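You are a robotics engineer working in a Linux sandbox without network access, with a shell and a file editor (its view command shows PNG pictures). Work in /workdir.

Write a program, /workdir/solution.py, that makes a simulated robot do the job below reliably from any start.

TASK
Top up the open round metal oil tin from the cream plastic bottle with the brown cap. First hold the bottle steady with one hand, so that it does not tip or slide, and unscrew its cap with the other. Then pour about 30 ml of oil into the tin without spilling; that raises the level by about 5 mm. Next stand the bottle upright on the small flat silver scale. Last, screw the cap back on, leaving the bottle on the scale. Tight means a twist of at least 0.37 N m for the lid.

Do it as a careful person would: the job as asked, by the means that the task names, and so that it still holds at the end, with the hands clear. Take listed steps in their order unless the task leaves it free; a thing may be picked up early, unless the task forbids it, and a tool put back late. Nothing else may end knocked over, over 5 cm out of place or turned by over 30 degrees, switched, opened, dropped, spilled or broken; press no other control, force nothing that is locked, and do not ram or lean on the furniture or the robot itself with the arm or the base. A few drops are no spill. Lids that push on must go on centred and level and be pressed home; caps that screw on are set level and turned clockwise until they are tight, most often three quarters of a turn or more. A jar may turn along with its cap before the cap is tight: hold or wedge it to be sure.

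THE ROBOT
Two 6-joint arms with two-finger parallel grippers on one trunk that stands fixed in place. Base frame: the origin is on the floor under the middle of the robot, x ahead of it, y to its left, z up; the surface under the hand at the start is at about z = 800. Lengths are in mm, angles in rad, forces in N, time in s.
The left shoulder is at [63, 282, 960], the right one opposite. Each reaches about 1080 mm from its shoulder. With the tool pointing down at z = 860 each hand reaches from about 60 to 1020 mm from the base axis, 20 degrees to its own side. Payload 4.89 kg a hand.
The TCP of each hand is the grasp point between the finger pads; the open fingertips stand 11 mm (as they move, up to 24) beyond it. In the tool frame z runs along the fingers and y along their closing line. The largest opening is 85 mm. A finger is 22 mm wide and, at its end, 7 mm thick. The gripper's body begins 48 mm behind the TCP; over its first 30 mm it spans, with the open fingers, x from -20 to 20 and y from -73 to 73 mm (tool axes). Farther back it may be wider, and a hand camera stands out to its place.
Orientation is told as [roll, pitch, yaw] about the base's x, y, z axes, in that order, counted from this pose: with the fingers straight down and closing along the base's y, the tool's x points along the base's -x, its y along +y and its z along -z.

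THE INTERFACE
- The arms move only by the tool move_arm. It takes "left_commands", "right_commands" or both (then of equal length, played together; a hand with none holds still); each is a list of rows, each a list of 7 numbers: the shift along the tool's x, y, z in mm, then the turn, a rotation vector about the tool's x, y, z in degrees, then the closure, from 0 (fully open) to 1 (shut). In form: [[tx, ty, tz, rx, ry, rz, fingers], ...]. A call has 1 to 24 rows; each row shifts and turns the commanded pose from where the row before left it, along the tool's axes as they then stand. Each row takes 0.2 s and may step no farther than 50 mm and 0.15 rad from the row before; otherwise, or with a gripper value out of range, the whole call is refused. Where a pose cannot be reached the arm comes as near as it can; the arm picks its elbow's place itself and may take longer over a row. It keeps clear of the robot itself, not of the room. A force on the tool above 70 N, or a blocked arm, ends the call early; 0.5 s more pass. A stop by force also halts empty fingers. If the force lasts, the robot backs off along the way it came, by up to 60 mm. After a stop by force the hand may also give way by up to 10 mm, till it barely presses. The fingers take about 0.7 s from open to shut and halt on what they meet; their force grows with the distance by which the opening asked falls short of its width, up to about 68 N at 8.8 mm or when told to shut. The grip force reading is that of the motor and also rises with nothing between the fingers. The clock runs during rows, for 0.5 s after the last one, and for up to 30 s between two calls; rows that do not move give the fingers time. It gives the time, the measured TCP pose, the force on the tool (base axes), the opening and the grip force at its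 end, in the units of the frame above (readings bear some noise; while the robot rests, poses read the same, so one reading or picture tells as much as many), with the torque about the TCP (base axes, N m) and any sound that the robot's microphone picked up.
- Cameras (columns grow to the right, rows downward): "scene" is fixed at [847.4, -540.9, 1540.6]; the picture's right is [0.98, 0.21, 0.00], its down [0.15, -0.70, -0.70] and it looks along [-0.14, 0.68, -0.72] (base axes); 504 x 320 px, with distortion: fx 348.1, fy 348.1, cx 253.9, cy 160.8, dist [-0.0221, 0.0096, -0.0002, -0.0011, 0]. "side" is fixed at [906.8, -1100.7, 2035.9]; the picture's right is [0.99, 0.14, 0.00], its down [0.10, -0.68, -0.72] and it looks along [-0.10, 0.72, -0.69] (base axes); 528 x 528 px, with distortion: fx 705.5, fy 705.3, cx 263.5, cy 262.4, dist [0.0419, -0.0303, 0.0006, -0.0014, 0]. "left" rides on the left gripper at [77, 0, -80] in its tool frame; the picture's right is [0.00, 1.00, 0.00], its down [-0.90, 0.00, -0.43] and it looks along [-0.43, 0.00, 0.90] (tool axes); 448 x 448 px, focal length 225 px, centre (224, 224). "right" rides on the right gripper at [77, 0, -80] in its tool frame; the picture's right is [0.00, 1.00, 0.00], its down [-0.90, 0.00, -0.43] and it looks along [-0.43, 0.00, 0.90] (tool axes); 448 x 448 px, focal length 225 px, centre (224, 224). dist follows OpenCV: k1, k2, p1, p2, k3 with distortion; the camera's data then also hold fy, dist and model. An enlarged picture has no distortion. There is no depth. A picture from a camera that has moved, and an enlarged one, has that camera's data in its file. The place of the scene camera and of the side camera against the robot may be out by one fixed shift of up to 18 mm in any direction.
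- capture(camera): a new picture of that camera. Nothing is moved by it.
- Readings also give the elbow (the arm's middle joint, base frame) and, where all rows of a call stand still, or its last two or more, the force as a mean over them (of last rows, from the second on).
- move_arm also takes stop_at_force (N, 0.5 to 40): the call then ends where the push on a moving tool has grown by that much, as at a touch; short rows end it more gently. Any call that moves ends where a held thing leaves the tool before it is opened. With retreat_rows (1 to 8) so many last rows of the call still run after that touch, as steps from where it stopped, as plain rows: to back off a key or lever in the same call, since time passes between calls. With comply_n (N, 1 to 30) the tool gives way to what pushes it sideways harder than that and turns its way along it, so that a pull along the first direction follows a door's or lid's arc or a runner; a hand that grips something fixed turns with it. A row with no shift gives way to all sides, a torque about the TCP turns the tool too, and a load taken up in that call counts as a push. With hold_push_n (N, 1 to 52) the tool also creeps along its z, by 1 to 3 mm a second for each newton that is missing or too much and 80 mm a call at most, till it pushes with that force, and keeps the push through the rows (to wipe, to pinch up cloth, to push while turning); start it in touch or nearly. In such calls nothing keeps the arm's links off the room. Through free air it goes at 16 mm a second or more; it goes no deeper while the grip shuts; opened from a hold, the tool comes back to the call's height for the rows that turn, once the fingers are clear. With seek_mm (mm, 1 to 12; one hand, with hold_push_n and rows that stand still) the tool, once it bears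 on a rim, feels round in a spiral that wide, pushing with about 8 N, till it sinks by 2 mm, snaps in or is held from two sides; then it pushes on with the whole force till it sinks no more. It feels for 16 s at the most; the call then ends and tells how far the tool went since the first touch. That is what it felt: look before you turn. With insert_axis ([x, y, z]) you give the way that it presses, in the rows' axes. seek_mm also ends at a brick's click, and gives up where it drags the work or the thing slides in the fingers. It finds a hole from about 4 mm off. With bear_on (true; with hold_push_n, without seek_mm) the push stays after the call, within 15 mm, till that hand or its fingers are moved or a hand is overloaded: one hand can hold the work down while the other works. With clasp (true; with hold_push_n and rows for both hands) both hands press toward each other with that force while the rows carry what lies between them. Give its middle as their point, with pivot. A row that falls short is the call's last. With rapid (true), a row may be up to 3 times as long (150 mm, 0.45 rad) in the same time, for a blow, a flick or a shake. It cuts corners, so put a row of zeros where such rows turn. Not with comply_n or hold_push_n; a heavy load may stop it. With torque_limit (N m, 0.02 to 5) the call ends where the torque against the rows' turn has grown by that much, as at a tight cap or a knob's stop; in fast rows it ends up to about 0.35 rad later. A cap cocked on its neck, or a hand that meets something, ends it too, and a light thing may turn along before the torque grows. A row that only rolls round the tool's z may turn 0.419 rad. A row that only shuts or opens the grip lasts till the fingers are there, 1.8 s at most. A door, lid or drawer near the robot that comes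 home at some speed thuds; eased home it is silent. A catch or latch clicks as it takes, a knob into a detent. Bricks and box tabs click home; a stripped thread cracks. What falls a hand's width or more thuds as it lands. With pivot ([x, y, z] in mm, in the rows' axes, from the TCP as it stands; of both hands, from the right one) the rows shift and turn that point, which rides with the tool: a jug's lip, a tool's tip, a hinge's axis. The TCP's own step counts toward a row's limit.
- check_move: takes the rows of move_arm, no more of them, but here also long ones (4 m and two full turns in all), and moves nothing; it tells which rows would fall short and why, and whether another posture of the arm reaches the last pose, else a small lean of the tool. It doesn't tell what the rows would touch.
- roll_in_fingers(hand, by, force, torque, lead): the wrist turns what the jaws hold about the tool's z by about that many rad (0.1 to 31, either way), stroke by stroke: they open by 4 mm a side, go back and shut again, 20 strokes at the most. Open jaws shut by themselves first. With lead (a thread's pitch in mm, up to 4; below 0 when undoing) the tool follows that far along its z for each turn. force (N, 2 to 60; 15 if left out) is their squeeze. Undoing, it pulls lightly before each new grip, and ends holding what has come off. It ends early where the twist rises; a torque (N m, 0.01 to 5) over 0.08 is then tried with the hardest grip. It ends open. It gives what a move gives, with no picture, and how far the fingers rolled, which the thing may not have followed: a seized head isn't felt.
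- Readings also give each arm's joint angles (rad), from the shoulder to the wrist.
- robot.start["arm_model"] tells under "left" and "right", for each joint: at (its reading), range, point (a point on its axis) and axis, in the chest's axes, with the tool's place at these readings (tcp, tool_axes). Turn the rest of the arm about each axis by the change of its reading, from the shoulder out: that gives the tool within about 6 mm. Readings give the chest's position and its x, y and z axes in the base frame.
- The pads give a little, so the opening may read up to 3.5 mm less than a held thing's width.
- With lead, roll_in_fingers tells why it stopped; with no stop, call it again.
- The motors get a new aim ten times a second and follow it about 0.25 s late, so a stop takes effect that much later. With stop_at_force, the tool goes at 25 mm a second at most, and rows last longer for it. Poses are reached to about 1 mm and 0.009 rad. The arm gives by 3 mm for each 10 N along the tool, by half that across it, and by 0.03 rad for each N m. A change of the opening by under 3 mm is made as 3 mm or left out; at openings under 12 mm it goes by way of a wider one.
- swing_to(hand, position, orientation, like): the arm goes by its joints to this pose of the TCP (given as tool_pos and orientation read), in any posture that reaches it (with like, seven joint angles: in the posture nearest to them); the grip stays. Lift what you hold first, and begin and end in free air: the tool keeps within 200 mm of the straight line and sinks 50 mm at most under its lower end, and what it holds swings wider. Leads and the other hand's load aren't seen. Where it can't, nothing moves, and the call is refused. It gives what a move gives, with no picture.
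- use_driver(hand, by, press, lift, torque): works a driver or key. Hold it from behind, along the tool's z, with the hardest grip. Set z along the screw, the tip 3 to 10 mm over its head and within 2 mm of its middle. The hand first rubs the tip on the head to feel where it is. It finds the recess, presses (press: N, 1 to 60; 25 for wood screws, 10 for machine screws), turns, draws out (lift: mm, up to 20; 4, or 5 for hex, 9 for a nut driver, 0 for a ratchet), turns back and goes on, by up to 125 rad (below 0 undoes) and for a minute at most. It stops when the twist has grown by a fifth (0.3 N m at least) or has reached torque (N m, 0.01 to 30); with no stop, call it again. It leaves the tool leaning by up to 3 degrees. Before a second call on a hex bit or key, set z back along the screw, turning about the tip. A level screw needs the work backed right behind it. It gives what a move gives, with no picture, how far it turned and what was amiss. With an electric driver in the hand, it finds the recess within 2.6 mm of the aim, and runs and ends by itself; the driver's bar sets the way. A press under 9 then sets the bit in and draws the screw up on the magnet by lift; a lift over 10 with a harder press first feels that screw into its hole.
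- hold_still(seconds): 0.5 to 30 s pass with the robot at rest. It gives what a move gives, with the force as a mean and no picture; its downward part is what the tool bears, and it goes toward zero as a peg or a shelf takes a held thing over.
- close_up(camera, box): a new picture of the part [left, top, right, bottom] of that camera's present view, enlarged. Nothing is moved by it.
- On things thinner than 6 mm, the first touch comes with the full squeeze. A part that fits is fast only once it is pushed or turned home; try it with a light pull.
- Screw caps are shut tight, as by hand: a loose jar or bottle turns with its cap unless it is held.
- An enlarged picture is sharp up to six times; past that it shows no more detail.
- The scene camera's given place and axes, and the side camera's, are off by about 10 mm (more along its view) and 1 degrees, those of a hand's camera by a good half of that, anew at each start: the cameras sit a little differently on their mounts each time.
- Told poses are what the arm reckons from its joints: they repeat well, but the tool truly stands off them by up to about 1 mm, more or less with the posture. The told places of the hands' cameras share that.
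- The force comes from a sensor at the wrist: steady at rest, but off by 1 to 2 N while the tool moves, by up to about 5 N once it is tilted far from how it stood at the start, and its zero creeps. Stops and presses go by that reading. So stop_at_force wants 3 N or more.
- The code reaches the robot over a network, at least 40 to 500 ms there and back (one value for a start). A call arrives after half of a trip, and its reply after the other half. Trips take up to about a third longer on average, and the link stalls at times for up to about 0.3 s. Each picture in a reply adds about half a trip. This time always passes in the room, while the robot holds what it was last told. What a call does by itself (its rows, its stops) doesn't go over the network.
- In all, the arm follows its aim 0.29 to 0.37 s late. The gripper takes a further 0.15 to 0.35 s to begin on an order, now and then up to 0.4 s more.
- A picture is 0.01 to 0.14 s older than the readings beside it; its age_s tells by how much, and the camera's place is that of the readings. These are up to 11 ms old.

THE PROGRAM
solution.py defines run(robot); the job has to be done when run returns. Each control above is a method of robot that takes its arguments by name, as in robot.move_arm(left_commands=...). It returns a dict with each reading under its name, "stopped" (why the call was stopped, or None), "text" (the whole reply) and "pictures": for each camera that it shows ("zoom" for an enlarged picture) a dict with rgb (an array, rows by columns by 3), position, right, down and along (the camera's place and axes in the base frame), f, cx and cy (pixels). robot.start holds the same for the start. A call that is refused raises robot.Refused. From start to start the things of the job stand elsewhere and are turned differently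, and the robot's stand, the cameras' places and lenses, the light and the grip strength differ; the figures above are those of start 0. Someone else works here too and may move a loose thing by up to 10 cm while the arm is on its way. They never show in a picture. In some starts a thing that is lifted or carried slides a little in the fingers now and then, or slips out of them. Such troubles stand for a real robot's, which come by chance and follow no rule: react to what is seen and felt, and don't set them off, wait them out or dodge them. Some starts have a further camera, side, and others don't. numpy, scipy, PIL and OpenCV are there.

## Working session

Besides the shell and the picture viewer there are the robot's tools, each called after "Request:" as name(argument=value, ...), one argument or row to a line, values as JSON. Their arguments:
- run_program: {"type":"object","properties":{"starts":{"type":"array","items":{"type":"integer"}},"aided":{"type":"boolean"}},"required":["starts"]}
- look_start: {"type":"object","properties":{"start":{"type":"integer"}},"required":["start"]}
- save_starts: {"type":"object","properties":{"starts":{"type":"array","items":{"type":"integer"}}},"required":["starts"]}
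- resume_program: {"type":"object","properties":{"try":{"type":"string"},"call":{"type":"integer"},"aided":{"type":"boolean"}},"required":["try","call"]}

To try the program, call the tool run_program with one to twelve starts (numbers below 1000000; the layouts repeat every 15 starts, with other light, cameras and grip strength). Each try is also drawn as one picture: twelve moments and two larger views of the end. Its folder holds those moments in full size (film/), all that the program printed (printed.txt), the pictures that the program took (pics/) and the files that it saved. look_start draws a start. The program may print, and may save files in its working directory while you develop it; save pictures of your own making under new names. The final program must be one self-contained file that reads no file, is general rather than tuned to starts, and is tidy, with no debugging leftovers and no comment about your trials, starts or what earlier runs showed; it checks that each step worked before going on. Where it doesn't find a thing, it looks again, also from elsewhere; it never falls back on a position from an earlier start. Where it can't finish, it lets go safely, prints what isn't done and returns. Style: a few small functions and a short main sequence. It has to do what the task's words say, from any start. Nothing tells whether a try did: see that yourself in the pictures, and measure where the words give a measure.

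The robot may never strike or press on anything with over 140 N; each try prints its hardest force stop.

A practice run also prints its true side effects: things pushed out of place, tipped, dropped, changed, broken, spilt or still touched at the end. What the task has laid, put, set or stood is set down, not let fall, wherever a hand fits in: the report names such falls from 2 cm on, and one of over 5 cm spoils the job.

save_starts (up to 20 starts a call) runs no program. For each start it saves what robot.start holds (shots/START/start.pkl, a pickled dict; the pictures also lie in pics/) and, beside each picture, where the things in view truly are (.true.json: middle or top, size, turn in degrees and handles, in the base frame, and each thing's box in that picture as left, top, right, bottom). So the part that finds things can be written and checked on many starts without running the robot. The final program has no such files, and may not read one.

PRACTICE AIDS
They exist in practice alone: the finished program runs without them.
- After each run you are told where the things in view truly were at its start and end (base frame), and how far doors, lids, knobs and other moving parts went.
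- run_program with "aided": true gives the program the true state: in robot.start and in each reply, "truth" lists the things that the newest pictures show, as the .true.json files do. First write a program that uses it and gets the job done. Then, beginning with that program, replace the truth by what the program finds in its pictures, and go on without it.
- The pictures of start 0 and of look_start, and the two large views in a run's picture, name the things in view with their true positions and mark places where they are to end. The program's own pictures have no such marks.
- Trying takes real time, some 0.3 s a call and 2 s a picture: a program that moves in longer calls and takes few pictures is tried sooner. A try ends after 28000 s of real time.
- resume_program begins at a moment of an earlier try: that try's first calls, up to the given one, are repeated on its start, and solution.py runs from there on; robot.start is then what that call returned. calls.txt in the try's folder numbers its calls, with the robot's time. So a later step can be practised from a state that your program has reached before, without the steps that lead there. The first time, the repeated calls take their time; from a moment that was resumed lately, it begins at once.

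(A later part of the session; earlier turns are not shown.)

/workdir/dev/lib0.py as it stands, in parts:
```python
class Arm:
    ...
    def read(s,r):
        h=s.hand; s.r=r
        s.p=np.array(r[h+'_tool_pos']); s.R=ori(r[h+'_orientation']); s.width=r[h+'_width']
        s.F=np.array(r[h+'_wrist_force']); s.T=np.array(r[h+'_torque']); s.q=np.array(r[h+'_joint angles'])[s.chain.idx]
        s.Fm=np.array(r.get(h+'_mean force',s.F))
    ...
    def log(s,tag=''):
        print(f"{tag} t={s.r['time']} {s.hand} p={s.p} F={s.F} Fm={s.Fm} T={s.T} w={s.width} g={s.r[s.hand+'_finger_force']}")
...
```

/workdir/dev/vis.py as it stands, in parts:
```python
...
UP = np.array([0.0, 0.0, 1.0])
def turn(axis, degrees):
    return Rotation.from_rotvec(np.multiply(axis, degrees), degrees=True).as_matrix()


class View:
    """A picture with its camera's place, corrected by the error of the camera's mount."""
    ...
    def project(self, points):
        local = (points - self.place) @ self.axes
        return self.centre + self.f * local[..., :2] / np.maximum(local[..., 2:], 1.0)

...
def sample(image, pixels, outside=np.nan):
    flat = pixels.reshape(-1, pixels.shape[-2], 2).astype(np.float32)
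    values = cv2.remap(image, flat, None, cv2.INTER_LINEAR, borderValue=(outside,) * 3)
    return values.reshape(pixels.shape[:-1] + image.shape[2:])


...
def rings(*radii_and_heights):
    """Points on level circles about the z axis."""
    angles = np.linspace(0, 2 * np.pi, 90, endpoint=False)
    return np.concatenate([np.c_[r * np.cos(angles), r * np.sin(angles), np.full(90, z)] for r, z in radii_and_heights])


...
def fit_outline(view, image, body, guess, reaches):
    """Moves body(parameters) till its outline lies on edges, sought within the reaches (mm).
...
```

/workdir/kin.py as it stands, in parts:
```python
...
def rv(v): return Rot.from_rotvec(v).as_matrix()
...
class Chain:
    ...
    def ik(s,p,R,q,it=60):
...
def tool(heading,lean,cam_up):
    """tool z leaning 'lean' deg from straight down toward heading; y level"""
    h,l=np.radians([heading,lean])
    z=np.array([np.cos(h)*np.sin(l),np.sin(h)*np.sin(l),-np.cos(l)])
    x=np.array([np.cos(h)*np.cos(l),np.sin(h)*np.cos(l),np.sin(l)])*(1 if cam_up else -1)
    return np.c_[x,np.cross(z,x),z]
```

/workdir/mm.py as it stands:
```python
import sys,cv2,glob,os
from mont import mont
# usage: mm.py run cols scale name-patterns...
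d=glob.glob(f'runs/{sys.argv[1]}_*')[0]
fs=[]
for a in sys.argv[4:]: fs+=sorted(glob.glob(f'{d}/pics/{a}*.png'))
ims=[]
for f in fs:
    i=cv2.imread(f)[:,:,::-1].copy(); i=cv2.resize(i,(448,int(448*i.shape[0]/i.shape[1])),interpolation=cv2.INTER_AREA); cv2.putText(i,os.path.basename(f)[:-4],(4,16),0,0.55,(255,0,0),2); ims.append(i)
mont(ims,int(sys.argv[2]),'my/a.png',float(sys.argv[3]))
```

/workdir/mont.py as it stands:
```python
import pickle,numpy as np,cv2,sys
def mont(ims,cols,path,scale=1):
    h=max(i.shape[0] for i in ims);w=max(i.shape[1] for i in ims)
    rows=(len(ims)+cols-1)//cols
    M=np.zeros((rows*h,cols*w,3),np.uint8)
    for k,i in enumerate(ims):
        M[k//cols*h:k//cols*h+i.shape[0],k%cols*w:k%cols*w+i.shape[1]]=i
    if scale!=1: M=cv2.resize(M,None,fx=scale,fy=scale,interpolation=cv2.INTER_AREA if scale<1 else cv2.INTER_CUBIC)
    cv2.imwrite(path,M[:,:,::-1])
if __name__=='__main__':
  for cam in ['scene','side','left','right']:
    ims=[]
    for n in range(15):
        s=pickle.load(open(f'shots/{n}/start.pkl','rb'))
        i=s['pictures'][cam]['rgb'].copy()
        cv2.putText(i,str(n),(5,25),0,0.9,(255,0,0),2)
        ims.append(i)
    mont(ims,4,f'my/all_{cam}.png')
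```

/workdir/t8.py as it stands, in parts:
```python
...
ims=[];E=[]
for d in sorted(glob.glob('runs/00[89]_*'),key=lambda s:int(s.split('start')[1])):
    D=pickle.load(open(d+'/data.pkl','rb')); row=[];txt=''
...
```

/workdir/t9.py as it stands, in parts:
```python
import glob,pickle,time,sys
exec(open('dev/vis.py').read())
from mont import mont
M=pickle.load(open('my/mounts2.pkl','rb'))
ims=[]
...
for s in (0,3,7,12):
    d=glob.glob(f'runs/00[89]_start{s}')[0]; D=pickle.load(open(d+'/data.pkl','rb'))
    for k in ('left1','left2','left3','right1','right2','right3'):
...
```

View /workdir/my/a.png

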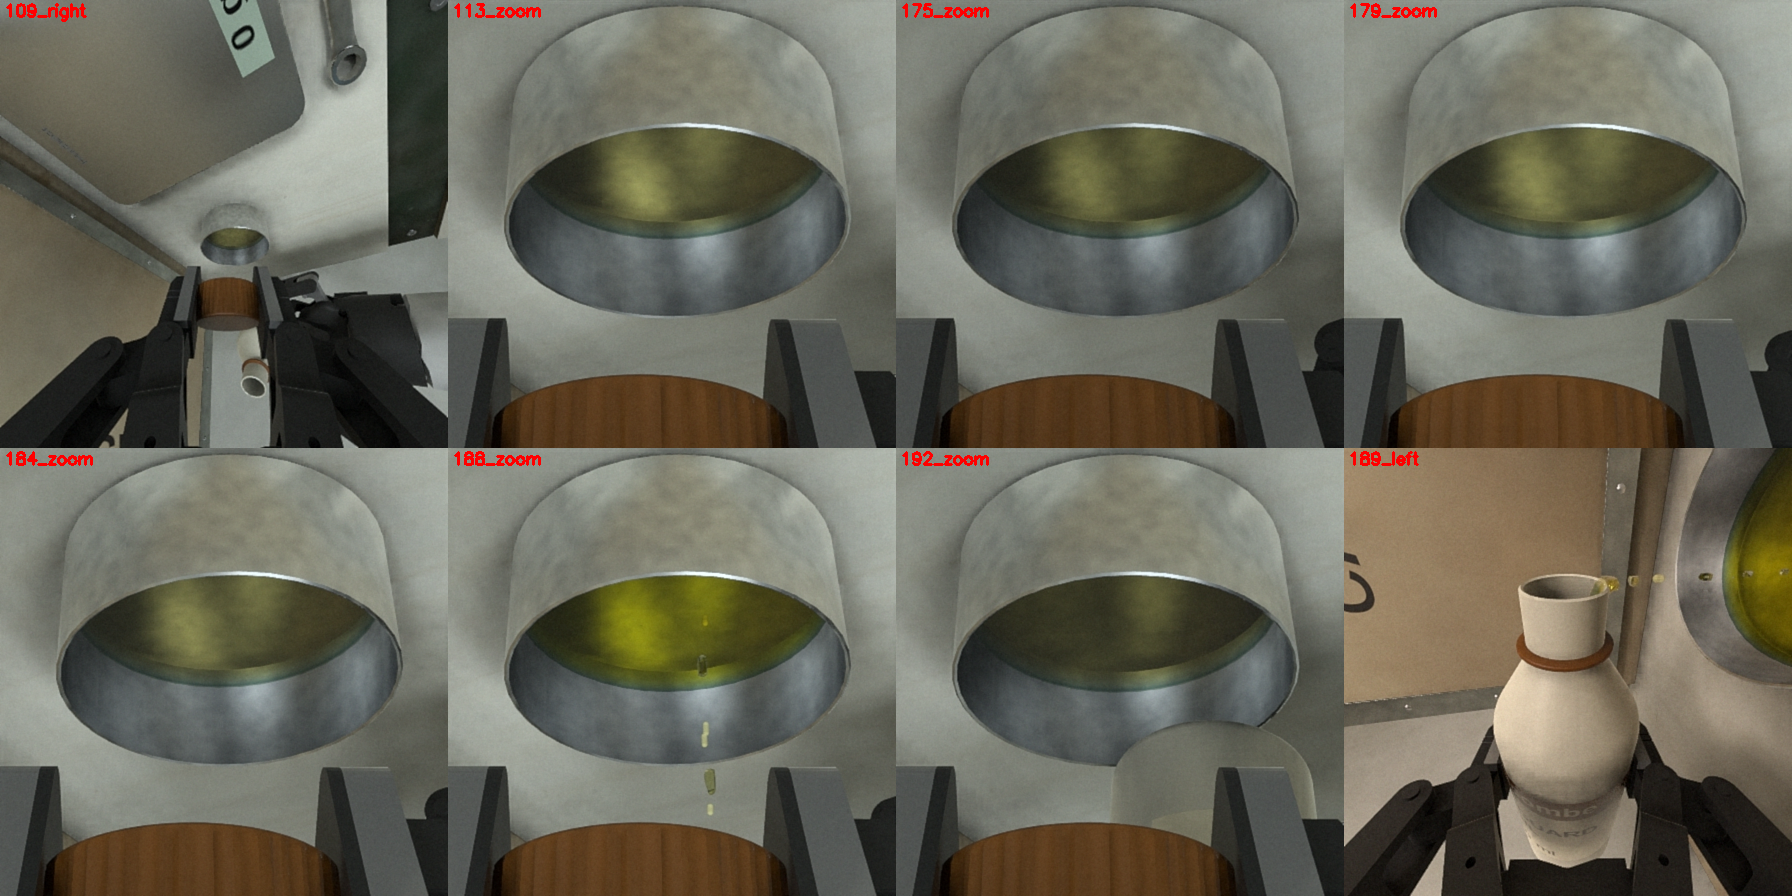

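```bash
cd /workdir && cat > t10.py <<'E'
import glob,pickle,time,sys
exec(open('dev/vis.py').read())
from scipy.signal import fftconvolve
from mont import mont
np.set_printoptions(precision=2,suppress=True,linewidth=200)
M=pickle.load(open('my/mounts2.pkl','rb'))
CELL=2.5
GRID=np.dstack([*np.mgrid[400:1100:CELL,-450:450:CELL],np.zeros((280,360))])
def ramp(v,a,b): return np.clip((v-a)/(b-a),0,1)
def tints(rgb):
    r,g,b=np.moveaxis(np.log(rgb+8),2,0); return r-g,g-b
def brown(rgb): return ramp(np.minimum(*tints(rgb)),0.15,0.4)
def olive(rgb):
    a,b=tints(rgb); return ramp(b-2*np.abs(a),0.1,0.3)
def mint(rgb):
    a,b=tints(rgb); return ramp(-a,0.04,0.09)*ramp(-a,0.35,0.25)*ramp(rgb[...,1],60,90)*ramp(b,-0.08,-0.02)
def edge_field(image,floor):
    g=cv2.Sobel(image,cv2.CV_32F,1,0)+1j*cv2.Sobel(image,cv2.CV_32F,0,1)
    g=np.nan_to_num(np.atleast_3d(g))
    return (g**2).sum(2)/((np.abs(g)**2).sum(2)+floor**2)
def slab(l,w,r):
    c=rings((r,0)); return c+np.sign(c)*[l/2-r,w/2-r,0]
def candidates(V,face,z,colour,share,yaws):
    plan=sample(V.rgb,V.project(GRID+z*UP))
    field=edge_field(cv2.GaussianBlur(np.log(plan+20),(0,0),0.8),0.4); hue=np.nan_to_num(colour(plan))
    n=int(np.linalg.norm(face,axis=1).max()/CELL)+3; best=[]
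    for yaw in yaws:
        m=np.zeros((2*n+1,2*n+1),np.float32); pts=(face@turn(UP,yaw).T)[:,1::-1]/CELL+n
        cv2.fillConvexPoly(m,np.round(pts*16).astype(np.int32),1,shift=4)
        t=edge_field(m,2)
        s=fftconvolve(field,t.conj()/np.abs(t).sum(),'same').real*ramp(fftconvolve(hue,m/m.sum(),'same'),0,share)
        best.append(s)
    best=np.array(best); out=[]
    for k in range(3):
        a,i,j=np.unravel_index(best.argmax(),best.shape); out.append((best[a,i,j],np.r_[GRID[i,j,:2],z,yaws[a]]))
        best[:,max(0,i-n):i+n,max(0,j-n):j+n]=0
    return out
TH={'lid':(rings((15,0)),961,brown,0.9,[0]),'open oil tin':(rings((45,0)),840,olive,0.15,[0]),'small parts scale pan':(slab(220,170,20),818,mint,0.015,range(-90,90,5))}
if __name__=='__main__':
  name=list(TH)[int(sys.argv[1])]
  for d in sorted(glob.glob('runs/00[89]_*'),key=lambda s:int(s.split('start')[1])):
    D=pickle.load(open(d+'/data.pkl','rb')); T={}
    for k in D: T.update({t['name']:t for t in D[k]['truth']})
    c=np.array(T[name].get('centre') or T[name]['top'])[:2]-([18,0] if 'pan' in name else 0); txt=''; t0=time.time()
    for k in ('left1','left2','left3','pre','right1','right2','right3'):
        h='right' if k[0]=='r' else 'left'
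        mx=np.max([D[h+str(i)]['pic']['rgb'] for i in range(4)],0).reshape(-1,3); w=np.median(mx[mx.mean(1)>100]/mx[mx.mean(1)>100].mean(1,keepdims=True),0)
        V=View(D[k]['pic'],M[d,h]); V.rgb=(V.rgb/w).astype(np.float32)
        cs=candidates(V,*TH[name]); e=[np.linalg.norm(p[:2]-c) for s,p in cs]
        ok=[i for i in range(3) if e[i]<15]
        txt+=f' | {cs[ok[0]][0]:.2f} {e[ok[0]]:3.0f}' if ok else ' |  --     '
        txt+=f' {max(cs[i][0] for i in range(3) if i not in ok):.2f}'
    print(f'{d[9:]:8}',txt,round(time.time()-t0,1))
E
python t10.py 0; python t10.py 1; python t10.py 2
```

```text
start0    | 0.03   9 0.24 | 0.56   2 0.18 | 0.41   3 0.06 | 0.33   5 0.15 |  --      0.41 | 0.28   6 0.25 | 0.43   8 0.12 0.2
start1    | 0.22   5 0.12 | 0.45   3 0.04 | 0.02  10 0.37 | 0.31   3 0.14 | 0.41  12 0.24 | 0.49   6 0.16 | 0.41   1 0.21 0.2
start2    | 0.36   7 0.06 | 0.54   1 0.07 | 0.55   6 0.03 | 0.37   2 0.15 | 0.01  13 0.05 | 0.61   3 0.13 | 0.56   3 0.21 0.2
start3    | 0.03   7 0.42 |  --      0.00 |  --      0.01 |  --      0.19 | 0.54   4 0.04 | 0.27   7 0.06 | 0.61   5 0.02 0.2
start4    | 0.43   4 0.11 | 0.43   1 0.38 | 0.51   2 0.06 | 0.29   4 0.17 | 0.34   9 0.40 | 0.45   2 0.20 |  --      0.01 0.2
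start5    | 0.03   8 0.27 | 0.41   4 0.13 | 0.37   2 0.12 | 0.20  10 0.15 | 0.40   6 0.32 | 0.32   3 0.27 |  --      0.03 0.2
start6    | 0.33   5 0.20 | 0.43   3 0.07 |  --      0.37 | 0.32   3 0.17 | 0.41   3 0.40 | 0.54   3 0.21 |  --      0.05 0.2
start7    | 0.46   7 0.07 | 0.64   1 0.01 | 0.66   8 0.02 | 0.26   6 0.19 | 0.02   9 0.02 | 0.04  11 0.06 | 0.10   2 0.32 0.2
start8    | 0.06   4 0.22 | 0.10   4 0.40 | 0.44   4 0.15 | 0.27   4 0.18 | 0.37   7 0.42 | 0.42   5 0.31 |  --      0.01 0.2
start10   | 0.02  14 0.30 | 0.45   1 0.27 | 0.44   2 0.13 | 0.31   6 0.25 | 0.47   9 0.21 | 0.41  12 0.22 |  --      0.13 0.2
start11   | 0.28  10 0.12 | 0.49   9 0.03 | 0.32  10 0.03 |  --      0.24 | 0.41  13 0.41 | 0.47   6 0.24 | 0.41   6 0.16 0.2
start12   | 0.49   2 0.07 | 0.53   2 0.12 | 0.51   4 0.02 | 0.37   2 0.17 | 0.03  13 0.09 | 0.60   3 0.20 | 0.53   8 0.13 0.2
start13   | 0.27   7 0.06 | 0.48  12 0.03 | 0.56  12 0.01 | 0.28   9 0.15 | 0.35   6 0.41 | 0.40   3 0.23 | 0.48   2 0.15 0.2
start14   | 0.66   5 0.03 | 0.61   3 0.03 | 0.64   5 0.03 | 0.34   4 0.22 |  --      0.08 |  --      0.05 |  --      0.09 0.2
start0    | 0.61   4 0.19 | 0.09   4 0.04 |  --      0.43 | 0.02   3 0.01 | 0.08  14 0.02 | 0.52   5 0.24 |  --      0.13 0.2
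start1    | 0.60   9 0.15 | 0.60   4 0.20 | 0.62   6 0.18 | 0.30   4 0.20 | 0.09   4 0.04 |  --      0.02 |  --      0.03 0.2
start2    |  --      0.41 | 0.55   1 0.12 | 0.54   3 0.09 | 0.09   6 0.04 | 0.68   3 0.15 | 0.65   2 0.22 |  --      0.54 0.2
start3    | 0.57   1 0.17 | 0.64   1 0.13 | 0.66   1 0.15 |  --      0.03 | 0.24   2 0.13 | 0.65   3 0.16 | 0.66   1 0.18 0.2
start4    | 0.57   7 0.10 | 0.69   4 0.05 | 0.66   5 0.09 | 0.13   2 0.03 | 0.05   5 0.02 | 0.65   7 0.15 |  --      0.48 0.2
start5    | 0.55   6 0.27 | 0.60   2 0.22 | 0.51   2 0.18 | 0.52   2 0.30 | 0.32   4 0.10 | 0.45   4 0.24 | 0.23   1 0.06 0.2
start6    |  --      0.46 | 0.51   5 0.07 | 0.47   7 0.07 | 0.20   3 0.03 | 0.07   8 0.05 | 0.64   4 0.14 | 0.45   4 0.06 0.2
start7    |  --      0.46 | 0.58   1 0.10 | 0.52   4 0.07 | 0.02   2 0.03 | 0.67   2 0.31 | 0.67   1 0.23 |  --      0.06 0.2
start8    | 0.50   4 0.09 | 0.63   2 0.11 | 0.52   2 0.09 | 0.63   1 0.25 |  --      0.01 | 0.68   2 0.25 | 0.26   5 0.09 0.2
start10   | 0.50   3 0.26 |  --      0.51 | 0.52   5 0.20 | 0.41   3 0.02 | 0.10   6 0.06 | 0.66   4 0.29 |  --      0.37 0.2
start11   | 0.45   2 0.14 | 0.60   4 0.19 | 0.52   2 0.19 | 0.07   9 0.02 | 0.11   8 0.09 | 0.63   4 0.15 |  --      0.60 0.2
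start12   | 0.12   8 0.03 | 0.57   0 0.12 | 0.55   6 0.17 | 0.01   5 0.01 | 0.47   4 0.15 | 0.60   2 0.25 | 0.06   4 0.03 0.2
start13   | 0.54   8 0.15 | 0.45   8 0.11 | 0.49  10 0.11 | 0.14   6 0.10 | 0.08   3 0.04 | 0.63   4 0.31 | 0.40   6 0.14 0.2
start14   | 0.54   1 0.24 | 0.59   4 0.11 | 0.54   3 0.04 |  --      0.02 | 0.15   3 0.06 | 0.71   4 0.22 |  --      0.45 0.2
start0    |  --      0.53 | 0.49   0 0.28 |  --      0.47 | 0.63   2 0.28 |  --      0.67 |  --      0.50 |  --      0.65 1.3
start1    | 0.51   4 0.53 | 0.53   2 0.26 | 0.26   0 0.37 | 0.31   4 0.23 | 0.65  12 0.48 | 0.60   7 0.42 | 0.58   4 0.41 1.3
start2    | 0.63   2 0.53 | 0.64   2 0.25 | 0.54   2 0.44 | 0.67   6 0.28 | 0.63   9 0.48 | 0.55   6 0.26 | 0.62   4 0.39 1.3
start3    | 0.59   8 0.46 | 0.50   4 0.17 | 0.51   6 0.31 | 0.64   7 0.28 | 0.65  11 0.39 | 0.49   4 0.31 | 0.58   4 0.34 1.3
start4    | 0.54   7 0.50 | 0.26   8 0.25 | 0.62   2 0.43 | 0.62   9 0.27 | 0.66  10 0.49 | 0.47   8 0.43 | 0.66  10 0.40 1.3
start5    |  --      0.53 | 0.46  11 0.25 | 0.45   6 0.45 | 0.41   8 0.14 | 0.61  12 0.49 | 0.52   2 0.45 | 0.68   4 0.37 1.2
start6    | 0.53   2 0.50 | 0.62   4 0.27 | 0.53   5 0.34 | 0.34  13 0.18 | 0.66   6 0.42 | 0.56   2 0.35 | 0.59   5 0.31 1.2
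start7    | 0.58   6 0.54 | 0.45   2 0.28 | 0.49   2 0.42 | 0.54   6 0.27 | 0.61   5 0.49 | 0.49   4 0.43 | 0.64   4 0.41 1.2
start8    | 0.44   4 0.63 | 0.39   6 0.32 |  --      0.49 | 0.32   6 0.17 | 0.57   4 0.48 | 0.57   2 0.42 | 0.60   4 0.43 1.3
start10   | 0.46   2 0.55 | 0.53   4 0.26 | 0.47   2 0.50 |  --      0.24 | 0.64  15 0.45 |  --      0.44 | 0.64  10 0.28 1.3
start11   |  --      0.50 |  --      0.42 | 0.32   6 0.40 | 0.35   8 0.27 | 0.70  12 0.48 | 0.51   7 0.27 | 0.67  10 0.38 1.2
start12   | 0.72   6 0.48 | 0.56   8 0.19 | 0.69   2 0.42 | 0.65   8 0.27 | 0.64  11 0.50 | 0.54   5 0.36 | 0.60   9 0.44 1.2
start13   | 0.60   9 0.54 | 0.56   6 0.42 | 0.41  12 0.36 | 0.70   6 0.28 | 0.60   9 0.48 | 0.46   6 0.43 | 0.65   4 0.40 1.2
start14   | 0.66   0 0.48 | 0.64   2 0.14 | 0.79   2 0.24 | 0.55   2 0.40 | 0.70   0 0.45 | 0.54   5 0.29 | 0.61   5 0.39 1.2
```

```bash
cd /workdir && cat > t11.py <<'E'
exec(open('t10.py').read().split("if __name__")[0])
out=[];ims=[]
for d in sorted(glob.glob('runs/00[89]_*'),key=lambda s:int(s.split('start')[1])):
    D=pickle.load(open(d+'/data.pkl','rb')); T={}
    for k in D: T.update({t['name']:t for t in D[k]['truth']})
    c=np.array(T['small parts scale pan']['top'])-[18,0,0]
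    for k in('right1','right3','left3'):
        V=View(D[k]['pic'],M[d,k[:-1]])
        g,q=fit_outline(V,np.log(V.rgb+20),lambda p:slab(p[2],p[3],18)+c+[p[0],p[1],0],np.array([0,0,220,166.]),(12,6,3))
        out.append(np.r_[g,q])
    if len(ims)<3:
        X,Y=np.mgrid[140:-140:-.5,120:-120:-.5]; V=View(D['right3']['pic'],M[d,'right'])
        ims.append(sample(V.rgb,V.project(np.dstack([X,Y,0*X])+c),0).astype(np.uint8))
out=np.array(out); print(np.median(out.reshape(-1,3,5),0),out.reshape(-1,3,5).std(0))
mont(ims,3,'my/a.png')
E
python t11.py
```

```text
[[ -0.31  -0.9  217.84 165.33   0.94]
 [ -1.71  -0.25 220.72 166.68   0.84]
 [  0.21   2.91 220.   171.17   0.88]] [[3.54 1.8  5.75 1.11 0.05]
 [3.53 1.96 8.36 0.6  0.05]
 [2.17 2.16 5.96 1.27 0.05]]
```

View /workdir/my/a.png

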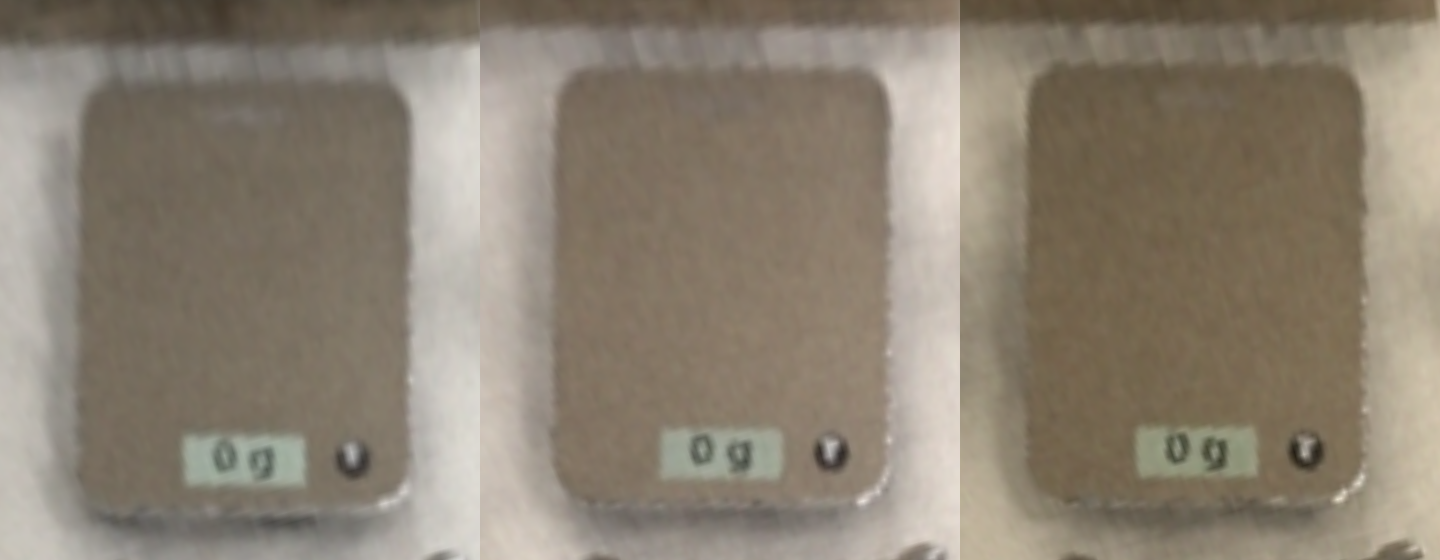

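```bash
cd /workdir && python mm.py 004 4 1 076 077 080 082
```

```text
(no output)
```

View /workdir/my/a.png

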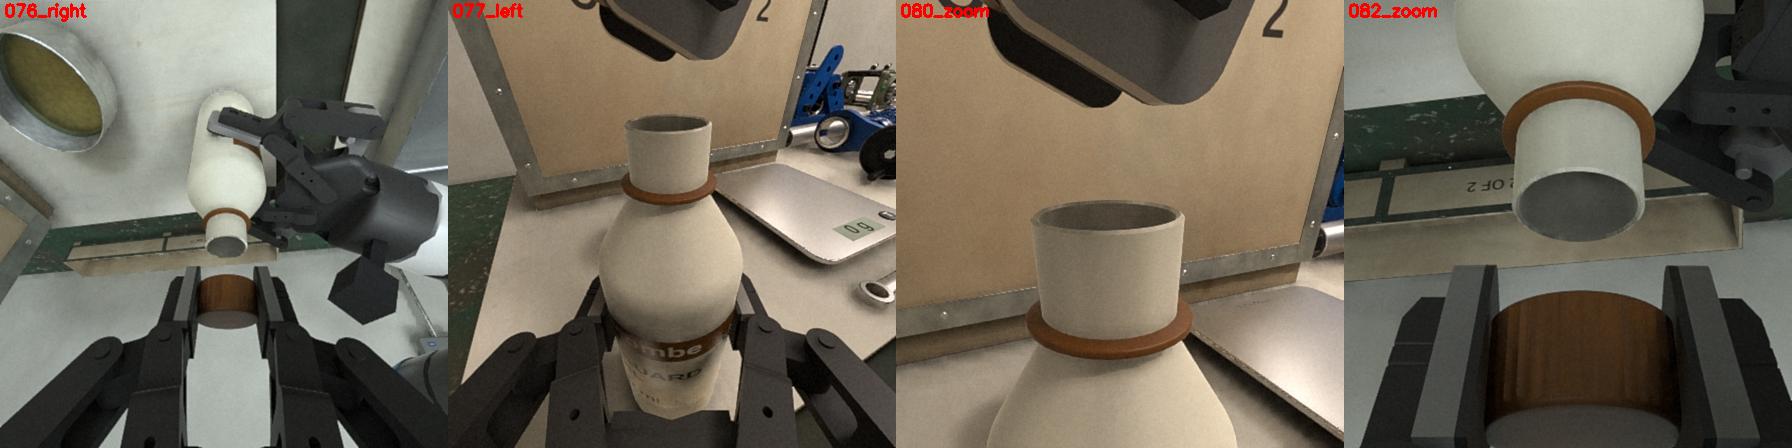

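```bash
cd /workdir && cat > plot.py <<'E'
import cv2,numpy as np
COL=[(200,0,0),(0,140,0),(0,0,220),(200,120,0),(150,0,160),(0,150,150),(90,90,90),(0,0,0)]
def plot(series,w=700,h=420,title=''):
    im=np.full((h,w,3),255,np.uint8)
    X=np.concatenate([np.asarray(s[0],float) for s in series]);Y=np.concatenate([np.asarray(s[1],float) for s in series])
    x0,x1,y0,y1=np.nanmin(X),np.nanmax(X),np.nanmin(Y),np.nanmax(Y); y1+=1e-9
    f=lambda x,y:(int(45+(x-x0)/(x1-x0)*(w-60)),int(h-25-(y-y0)/(y1-y0)*(h-45)))
    def ticks(a,b):
        s=10**np.floor(np.log10((b-a)/5)); s*=min((1,2,5,10),key=lambda k:abs((b-a)/(s*k)-8)); return np.arange(np.ceil(a/s)*s,b+1e-9,s)
    for x in ticks(x0,x1): cv2.line(im,f(x,y0),f(x,y1),(225,)*3); cv2.putText(im,f'{x:.4g}',(f(x,y0)[0]-10,h-8),0,0.4,(0,0,0))
    for y in ticks(y0,y1): cv2.line(im,f(x0,y),f(x1,y),(225,)*3); cv2.putText(im,f'{round(y,6):.3g}',(2,f(x0,y)[1]+4),0,0.4,(0,0,0))
    for k,s in enumerate(series):
        P=np.array([f(x,y) for x,y in zip(s[0],s[1]) if np.isfinite(y)],np.int32); cv2.polylines(im,[P],False,COL[k%8],1,cv2.LINE_AA)
        if len(P)<80:
            for p in P: cv2.circle(im,tuple(int(v) for v in p),2,COL[k%8],-1)
    cv2.putText(im,title,(60,14),0,0.5,(0,0,0)); return im
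E
cat > t12.py <<'E'
exec(open('t10.py').read().split("if __name__")[0])
import json
from plot import plot
S=[[],[],[]];ims=[]
for n in (113,179,184,188,192):
    j=json.load(open(f'runs/005_start9/pics/{n}_zoom.json'))
    if n==113: print(j)
    pic={k:np.array(v) for k,v in j.items()}; pic['rgb']=cv2.imread(f'runs/005_start9/pics/{n}_zoom.png')[:,:,::-1]
    V=View(pic,np.zeros(6))
    g,q=fit_outline(V,np.log(V.rgb+20),lambda p:rings((44.5,0))+p,np.array([853,94,840.]),(14,8,4,2,1.2)); print(g,q)
    a=np.arctan2(*(g-V.place)[1::-1])+np.radians(np.linspace(-55,55,80)); dep=np.arange(-3,42,0.1)
    W=g+np.dstack([44*np.cos(a)+0*dep[:,None],44*np.sin(a)+0*dep[:,None],0*a-dep[:,None]])
    C=sample(V.rgb,V.project(W)); ims.append(cv2.resize(C.astype(np.uint8),(280,420)))
    r,gg,b=np.moveaxis(np.log(C+8),2,0)
    for s,v in zip(S,(gg-b,r-gg,b)): s.append((dep,np.median(v,1)))
mont([plot(S[0],title='g-b'),plot(S[1],title='r-g'),plot(S[2],title='b'),np.hstack(ims)[:,::2]],2,'my/a.png')
E
python t12.py
```

```text
{'position': [742.6, -126.1, 1009.1], 'right': [-0.8678, 0.4969, 0.0026], 'down': [0.3185, 0.5521, 0.7706], 'along': [0.3814, 0.6696, -0.6373], 'f': 1119.3, 'cx': 174.2, 'cy': 109.5, 'age_s': 0.1}
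[853.37  97.09 845.61] 0.8055555555555556
[851.99  95.79 846.87] 0.7777777777777778
[852.8   96.31 846.37] 0.6388888888888888
[852.41  95.39 847.24] 0.7222222222222222
[852.81  96.82 845.99] 0.6805555555555556
```

View /workdir/my/a.png

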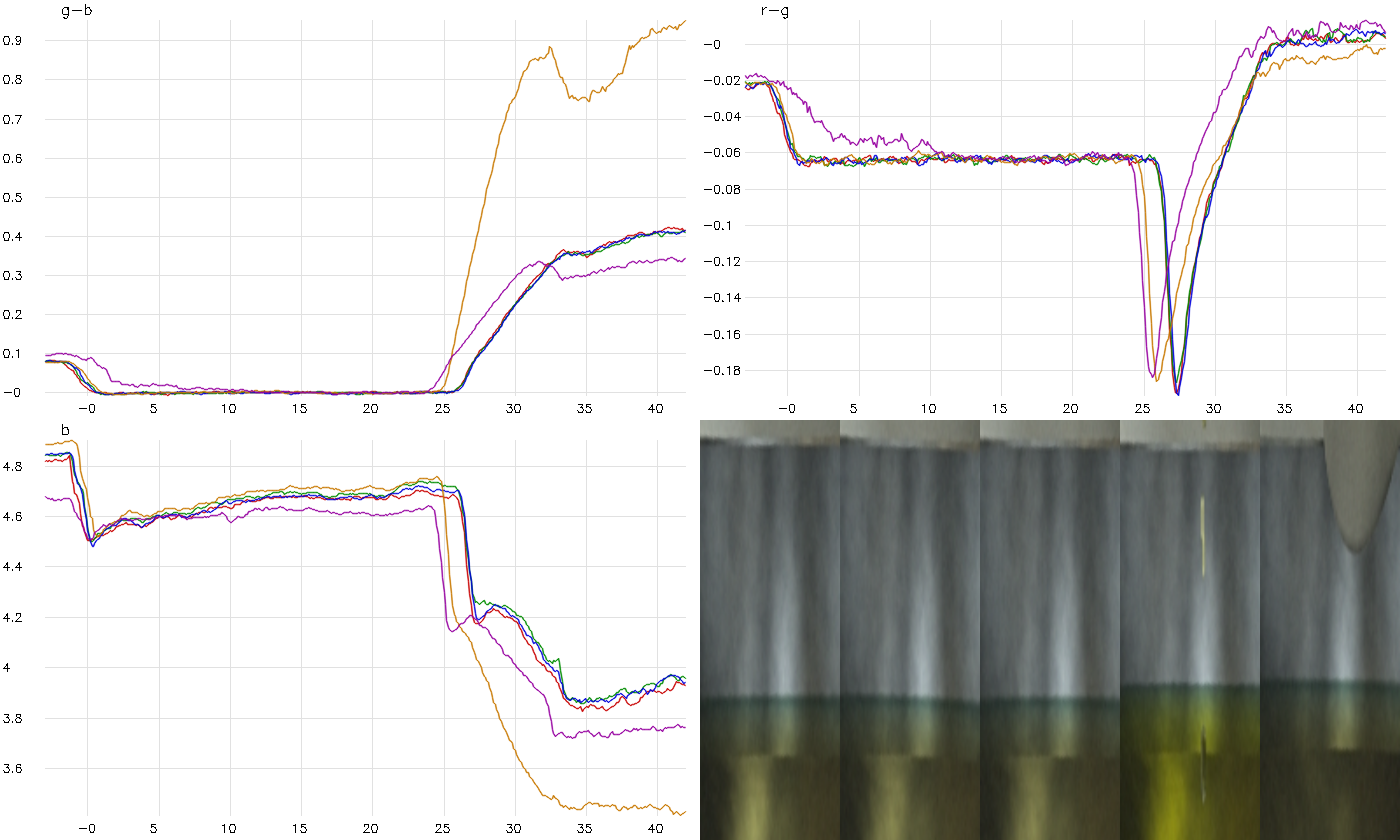

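```bash
cd /workdir && ls runs; grep -v '^(' runs/006*/printed.txt | cut -c1-170 | tail -42; head -24 runs/004*/printed.txt | cut -c1-170 | tail -18
```

```text
002_start9
003_start9
004_start9
005_start9
006_start9
008_start0
008_start3
009_start1
009_start10
009_start11
009_start12
009_start13
009_start14
009_start2
009_start4
009_start5
009_start6
009_start7
009_start8
over 0 t=135.7 right p=[712.5 145.8 979.1] F=[ 0.8  1.1 -1. ] Fm=[ 0.9   1.29 -1.23] T=[-0.08  0.08  0.05] w=29.2 g=78.7
  stopped: stopped in row 10 (right hand): the force on the tool changed by as much as was asked; the commanded pose now lies on the row's line, as far along as the tool 
touch t=140.6 right p=[712.7 145.3 963.3] F=[ 1.2  0.7 -0.5] Fm=[ 0.86  0.77 -0.61] T=[-0.05  0.15  0.06] w=29.2 g=78.9
turn 0 1 t=145.9 right p=[710.8 146.4 963.2] F=[ 1.7 -0.6 -1.5] Fm=[ 1.57 -0.61 -1.32] T=[-0.02  0.1   0.07] w=29.2 g=78.9
    L [ 4.34  0.62 -0.12] [-0.07  0.08 -0.36]
turn 0 2 t=150.8 right p=[709.6 147.3 962.8] F=[ 0.3  1.  -2. ] Fm=[ 0.19  0.99 -1.99] T=[-0.08 -0.08 -0.02] w=29.2 g=78.3
    L [ 4.68 -0.35 -0.04] [-0.02  0.12 -0.35]
turn 0 3 t=155.6 right p=[708.6 148.3 962.5] F=[ 0.9  1.5 -1.5] Fm=[ 1.01  1.5  -1.22] T=[-0.05 -0.09 -0.01] w=29.2 g=78.5
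    L [ 4.27 -1.53 -0.23] [ 0.    0.1  -0.39]
regrip t=164.3 right p=[712.2 144.5 963.4] F=[ 2.1  1.  -0.4] Fm=[ 2.15  0.87 -0.49] T=[-0.07  0.12  0.06] w=29.2 g=78.9
turn 1 1 t=169.1 right p=[710.5 145.1 963.2] F=[ 0.8  1.  -1.5] Fm=[ 0.74  0.95 -1.53] T=[-0.03  0.03  0.03] w=29.2 g=79.0
    L [ 4.89 -0.52 -0.05] [ 0.01  0.14 -0.38]
turn 1 2 t=173.9 right p=[709.  146.5 963. ] F=[ 0.9  0.8 -0.7] Fm=[ 1.17  0.9  -0.7 ] T=[-0.12  0.08  0.01] w=29.2 g=78.9
    L [ 4.86 -0.15  0.  ] [-0.02  0.17 -0.43]
turn 1 3 t=178.8 right p=[707.7 148.2 962.9] F=[ 1.4  1.3 -1.2] Fm=[ 1.44  1.34 -1.28] T=[-0.03 -0.08 -0.01] w=29.2 g=78.6
    L [ 3.63 -0.97 -0.06] [ 0.02  0.06 -0.33]
regrip t=187.5 right p=[711.8 144.5 963. ] F=[4.  0.5 0.4] Fm=[4.01 0.46 0.25] T=[-0.1   0.13  0.08] w=29.2 g=79.2
turn 2 1 t=192.3 right p=[710.2 144.8 962.7] F=[ 2.4  1.4 -1.1] Fm=[ 2.36  1.36 -1.05] T=[-0.04  0.07  0.05] w=29.2 g=78.7
    L [ 3.67 -0.53 -0.14] [ 0.03  0.11 -0.46]
turn 2 2 t=197.3 right p=[708.1 146.5 962.5] F=[ 4.2  1.9 -1. ] Fm=[ 3.7   1.68 -0.78] T=[0.01 0.07 0.03] w=29.2 g=78.5
    L [ 2.63 -0.94 -0.07] [ 0.01  0.01 -0.45]
turn 2 3 t=202.2 right p=[707.7 148.2 962.3] F=[ 0.7  0.9 -1.7] Fm=[ 0.66  0.68 -1.47] T=[-0.01 -0.09 -0.02] w=29.2 g=78.5
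    L [ 3.95 -0.15  0.02] [ 0.    0.19 -0.43]
regrip t=211.1 right p=[711.7 144.1 963.3] F=[ 3.   1.1 -0.7] Fm=[ 2.8   1.14 -0.86] T=[-0.1   0.05  0.03] w=29.2 g=78.2
turn 3 1 t=215.9 right p=[709.8 144.9 962.8] F=[ 1.4  0.2 -1. ] Fm=[ 1.28  0.34 -0.96] T=[-0.01  0.1   0.05] w=29.2 g=78.6
    L [4.02 0.81 0.04] [-0.05  0.17 -0.46]
turn 3 2 t=220.8 right p=[708.3 146.3 962.5] F=[ 1.2 -0.4 -0.9] Fm=[ 1.07 -0.31 -1.08] T=[0.01 0.09 0.04] w=29.2 g=79.0
    L [4.64 0.99 0.13] [-0.08  0.14 -0.46]
turn 3 3 t=226.5 right p=[707.7 148.  962.6] F=[ 0.6  0.4 -1. ] Fm=[ 0.62  0.36 -1.16] T=[-0.02  0.01  0.02] w=29.2 g=78.5
    L [4.57 0.16 1.11] [-0.05  0.19 -0.41]
regrip t=236.3 right p=[712.2 143.4 963.3] F=[ 0.6  0.5 -1.2] Fm=[ 0.69  0.65 -1.23] T=[0.05 0.04 0.03] w=29.2 g=78.1
  stopped: stopped in row 10 (right hand): the torque grew by the amount asked; the commanded pose is now the measured one
turn 4 1 t=242.7 right p=[710.  144.2 962.8] F=[ 1.1  0.6 -1.1] Fm=[ 1.08  0.83 -1.46] T=[-0.02  0.1   0.12] w=29.2 g=78.9
    L [ 4.6   0.41 -0.26] [-0.03  0.1  -0.55]
more t=246.2 right p=[709.9 144.2 962.8] F=[ 1.3  0.3 -1.2] Fm=[ 1.35  0.39 -1.44] T=[-0.02  0.13  0.33] w=29.2 g=78.6
    L [ 4.34  0.14 -0.26] [-0.04  0.16 -0.72]
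more t=249.8 right p=[709.7 144.2 962.8] F=[ 1.8  0.5 -2.2] Fm=[ 1.8   0.62 -1.85] T=[0.   0.14 0.53] w=29.2 g=78.5
    L [ 4.28  0.09 -0.05] [-0.04  0.12 -0.86]
more t=253.4 right p=[709.6 144.3 962.8] F=[ 1.9  1.  -1.2] Fm=[ 1.86  1.05 -1.41] T=[-0.09  0.15  0.56] w=29.2 g=79.0
    L [ 4.26  0.1  -0.04] [-0.01  0.16 -0.93]
more t=256.9 right p=[709.4 144.4 963. ] F=[ 1.7  1.5 -1.3] Fm=[ 1.73  1.35 -1.06] T=[-0.16  0.1   0.54] w=29.2 g=78.6
    L [ 4.28  0.11 -0.01] [-0.01  0.14 -0.9 ]
above t=18.6 right p=[ 708.7  148.5 1032.9] F=[-0.5  0.1 -0.7] Fm=[-0.5  0.1 -0.7] T=[ 0.02 -0.11 -0.01] w=44.0 g=0.1
down t=22.9 right p=[709.1 148.4 962.6] F=[ 0.2  1.4 -0.6] Fm=[ 0.29  1.32 -0.56] T=[-0.16 -0.03 -0.05] w=44.0 g=0.1
shut t=29.0 right p=[709.2 148.2 962.8] F=[ 0.   1.  -0.7] Fm=[ 0.12  1.16 -0.52] T=[-0.12 -0.05 -0.04] w=29.2 g=78.7
turn 0 1 t=31.7 right p=[710.4 146.5 963.3] F=[ 1.1  1.3 -1.5] Fm=[ 1.1  1.3 -1.5] T=[-0.09  0.07 -0.02] w=29.2 g=78.5
turn 0 2 t=34.0 right p=[712.2 145.3 963.4] F=[1.3 2.  2.4] Fm=[1.3 2.  2.4] T=[-0.18  0.15  0.04] w=29.2 g=78.6
pull t=35.8 right p=[712.3 145.4 963.5] F=[ 1.6  1.5 -3.3] Fm=[ 1.72  1.85 -2.48] T=[-0.15  0.15  0.07] w=29.2 g=78.9
{'name': 'lid', 'centre': [713.0, 150.0, 954.0], 'size': [30.0, 30.0, 16.0], 'yaw': -99.0, 'tilt': 0, 'foot_top_z': [946.0, 962.0]} {'name': 'bottle of rust guard oil', '
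back t=40.8 right p=[709.4 148.5 962.9] F=[-0.4  1.2 -0.5] Fm=[-0.4  1.2 -0.5] T=[-0.13 -0.08 -0.06] w=44.4 g=0.1
shut t=44.4 right p=[709.3 148.5 962.9] F=[ 0.3  0.4 -0.4] Fm=[ 0.08  0.42 -0.33] T=[-0.14 -0.01 -0.06] w=29.2 g=78.6
turn 1 1 t=46.6 right p=[710.  147.  963.4] F=[1.6 0.1 1.2] Fm=[1.6 0.1 1.2] T=[-0.14  0.06 -0.07] w=29.2 g=79.1
turn 1 2 t=48.8 right p=[712.  145.7 963.9] F=[1.9 0.3 1.6] Fm=[1.9 0.3 1.6] T=[0.02 0.06 0.  ] w=29.2 g=78.4
pull t=50.6 right p=[712.1 145.7 963.9] F=[ 1.7  0.6 -1.2] Fm=[ 1.84  0.56 -0.8 ] T=[0.01 0.08 0.03] w=29.2 g=78.4
{'name': 'lid', 'centre': [713.0, 150.0, 955.0], 'size': [30.0, 30.0, 16.0], 'yaw': -39.0, 'tilt': 0, 'foot_top_z': [947.0, 963.0]} {'name': 'bottle of rust guard oil', '
pull more t=53.0 right p=[712.1 146.2 965.3] F=[ 2.4 -0.6 -7.1] Fm=[ 2.31 -0.58 -6.84] T=[-0.07  0.07  0.05] w=29.2 g=78.3
back t=57.8 right p=[708.1 148.3 964.3] F=[-0.1  1.2 -1.2] Fm=[-0.1  1.2 -1.2] T=[-0.12 -0.08 -0.06] w=43.6 g=0.0
shut t=61.4 right p=[708.  148.1 964.4] F=[ 0.8 -0.4 -0.9] Fm=[ 0.68 -0.37 -0.68] T=[-0.12 -0.06 -0.04] w=29.2 g=78.6
turn 2 1 t=63.6 right p=[709.5 145.6 964.9] F=[ 0.7  0.1 -0.9] Fm=[ 0.7  0.1 -0.9] T=[-0.08  0.01 -0.03] w=29.2 g=78.7
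turn 2 2 t=65.8 right p=[711.9 144.4 965.2] F=[2.1 1.2 1.7] Fm=[2.1 1.2 1.7] T=[-0.01  0.14  0.06] w=29.2 g=78.3
```

```bash
cd /workdir && cat > t13.py <<'E'
exec(open('kin.py').read())
s=pickle.load(open('shots/0/start.pkl','rb')); L,R=Chain(s,'left'),Chain(s,'right')
np.set_printoptions(precision=2,suppress=True,linewidth=200)
print(L.rng.T)
qL=[0,0.3,1.8,0.2,-1.1,0]; qR=np.array(s['right_joint angles'])[R.idx]
def rng(ch,q0,f,hs,h0):
    q,e=ch.ik(*f(h0),q0,200); ok=[]
    for part in([h for h in hs if h>=h0],[h for h in hs[::-1] if h<h0]):
        qq=q
        for h in part:
            qq,e=ch.ik(*f(h),qq,60)
            if e<0.5: ok.append(h)
    return (min(ok),max(ok)) if ok else None
for b in [(620,-144,800),(560,-200,800),(600,250,800),(700,330,800),(824,36,800),(900,40,800),(920,140,800),(900,240,800),(935,-100,818),(935,-50,818),(885,-150,818),(835,-100,818),(920,-100,818),(945,-110,818)]:
    b=np.array(b,float); hl=np.degrees(np.arctan2(b[1]-420,b[0]-60))
    def fr(h,dz=0): Q=tool(h,25,False); return b+[0,0,153+dz]-11*Q[:,2],Q
    print(b,round(hl),'left',rng(L,qL,lambda h:(b+[0,0,83],tool(h,80,True)),list(range(-80,41,5)),5*round(hl/5)),'left up',rng(L,qL,lambda h:(b+[0,0,150],tool(h,80,True)),list(range(-80,41,5)),5*round(hl/5)),'right',rng(R,qR,fr,list(range(-40,131,5)),20),'above',rng(R,qR,lambda h:fr(h,45),list(range(-40,131,5)),20))
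for t in [(977,118),(954,126),(950,159),(914,217),(813,241),(751,218),(870,76),(900,300),(1000,200),(700,100),(800,-20)]:
    t=np.array([*t,800.])
    def fv(h,lean=32):
        Q=tool(h,lean,False); d=np.array([np.cos(np.radians(h)),np.sin(np.radians(h)),0]); return t-235*d+[0,0,215]-Q@[77,0,-80],Q
    def fp(h,roll):
        Q0=tool(h,80,True); Q=Q0@rv([0,0,np.radians(roll)]); a=Q@Q0.T@[0,0,1]; e=np.array([np.sin(np.radians(h)),-np.cos(np.radians(h)),0])
        return t-(12+100*max(0,1-roll/40))*e+[0,0,max(97,(65 if roll<25 else 25)+158*a[2]+28*np.sin(np.radians(roll)))]-75*a,Q
    print(t,'view',rng(R,qR,fv,list(range(0,101,5)),40),'pour',[rng(L,qL,lambda h:fp(h,r),list(range(-40,41,5)),0) for r in(0,45,90,115)])
print(L.ik(np.array([620,310,1070.]),tool(-48,58,True),qL,200))
E
python t13.py
```

```text
[[-2.97 -1.66  0.03 -1.15 -2.97 -3.05]
 [ 2.97  1.95  2.86  4.76  2.97  3.05]]
[ 620. -144.  800.] -45 left (-80, 25) left up (-80, 25) right (-40, 130) above (-40, 130)
[ 560. -200.  800.] -51 left (-80, 20) left up (-80, 20) right (-40, 130) above (-40, 130)
[600. 250. 800.] -17 left (-70, 40) left up (-70, 40) right (-40, 130) above (-40, 130)
[700. 330. 800.] -8 left (-65, 40) left up (-65, 40) right (20, 80) above (30, 70)
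[824.  36. 800.] -27 left (-80, 35) left up (-80, 35) right (-40, 115) above (-40, 110)
[900.  40. 800.] -24 left (-70, 25) left up (-70, 25) right (-25, 80) above (-15, 70)
[920. 140. 800.] -18 left (-65, 35) left up (-65, 35) right None above None
[900. 240. 800.] -12 left (-65, 40) left up (-65, 40) right None above None
[ 935. -100.  818.] -31 left (-50, -10) left up (-45, -15) right (-40, 85) above (-35, 75)
[935. -50. 818.] -28 left (-55, 0) left up (-55, 0) right (-30, 75) above (-20, 70)
[ 885. -150.  818.] -35 left (-60, -5) left up (-55, -10) right (-40, 110) above (-40, 105)
[ 835. -100.  818.] -34 left (-75, 10) left up (-75, 10) right (-40, 130) above (-40, 120)
[ 920. -100.  818.] -31 left (-55, -5) left up (-50, -10) right (-40, 90) above (-40, 85)
[ 945. -110.  818.] -31 left (-45, -15) left up (-35, -25) right (-40, 80) above (-35, 70)
[977. 118. 800.] view (0, 70) pour [(-35, 40), (-40, 35), (-35, 40), (-35, 35)]
[954. 126. 800.] view (0, 75) pour [(-40, 40), (-40, 40), (-40, 40), (-40, 40)]
[950. 159. 800.] view (0, 75) pour [(-40, 40), (-40, 40), (-40, 40), (-40, 40)]
[914. 217. 800.] view (0, 80) pour [(-40, 40), (-40, 40), (-40, 40), (-40, 40)]
[813. 241. 800.] view (0, 95) pour [(-40, 40), (-40, 40), (-40, 40), (-40, 40)]
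[751. 218. 800.] view (0, 100) pour [(-40, 40), (-40, 40), (-40, 40), (-40, 40)]
[870.  76. 800.] view (0, 100) pour [(-40, 40), (-40, 40), (-40, 40), (-40, 40)]
[900. 300. 800.] view (15, 70) pour [(-40, 40), (-40, 40), (-40, 40), (-40, 40)]
[1000.  200.  800.] view (15, 55) pour [(-30, 40), (-35, 40), (-30, 40), (-30, 40)]
[700. 100. 800.] view (0, 100) pour [(-40, 40), (-40, 40), (-40, 40), (-40, 40)]
[800. -20. 800.] view (0, 100) pour [(-40, 40), (-40, 40), (-40, 40), (-40, 40)]
(array([-0.42,  0.29,  1.61, -0.79, -0.63, -1.02]), np.float64(2.6056816198156146e-05))
```

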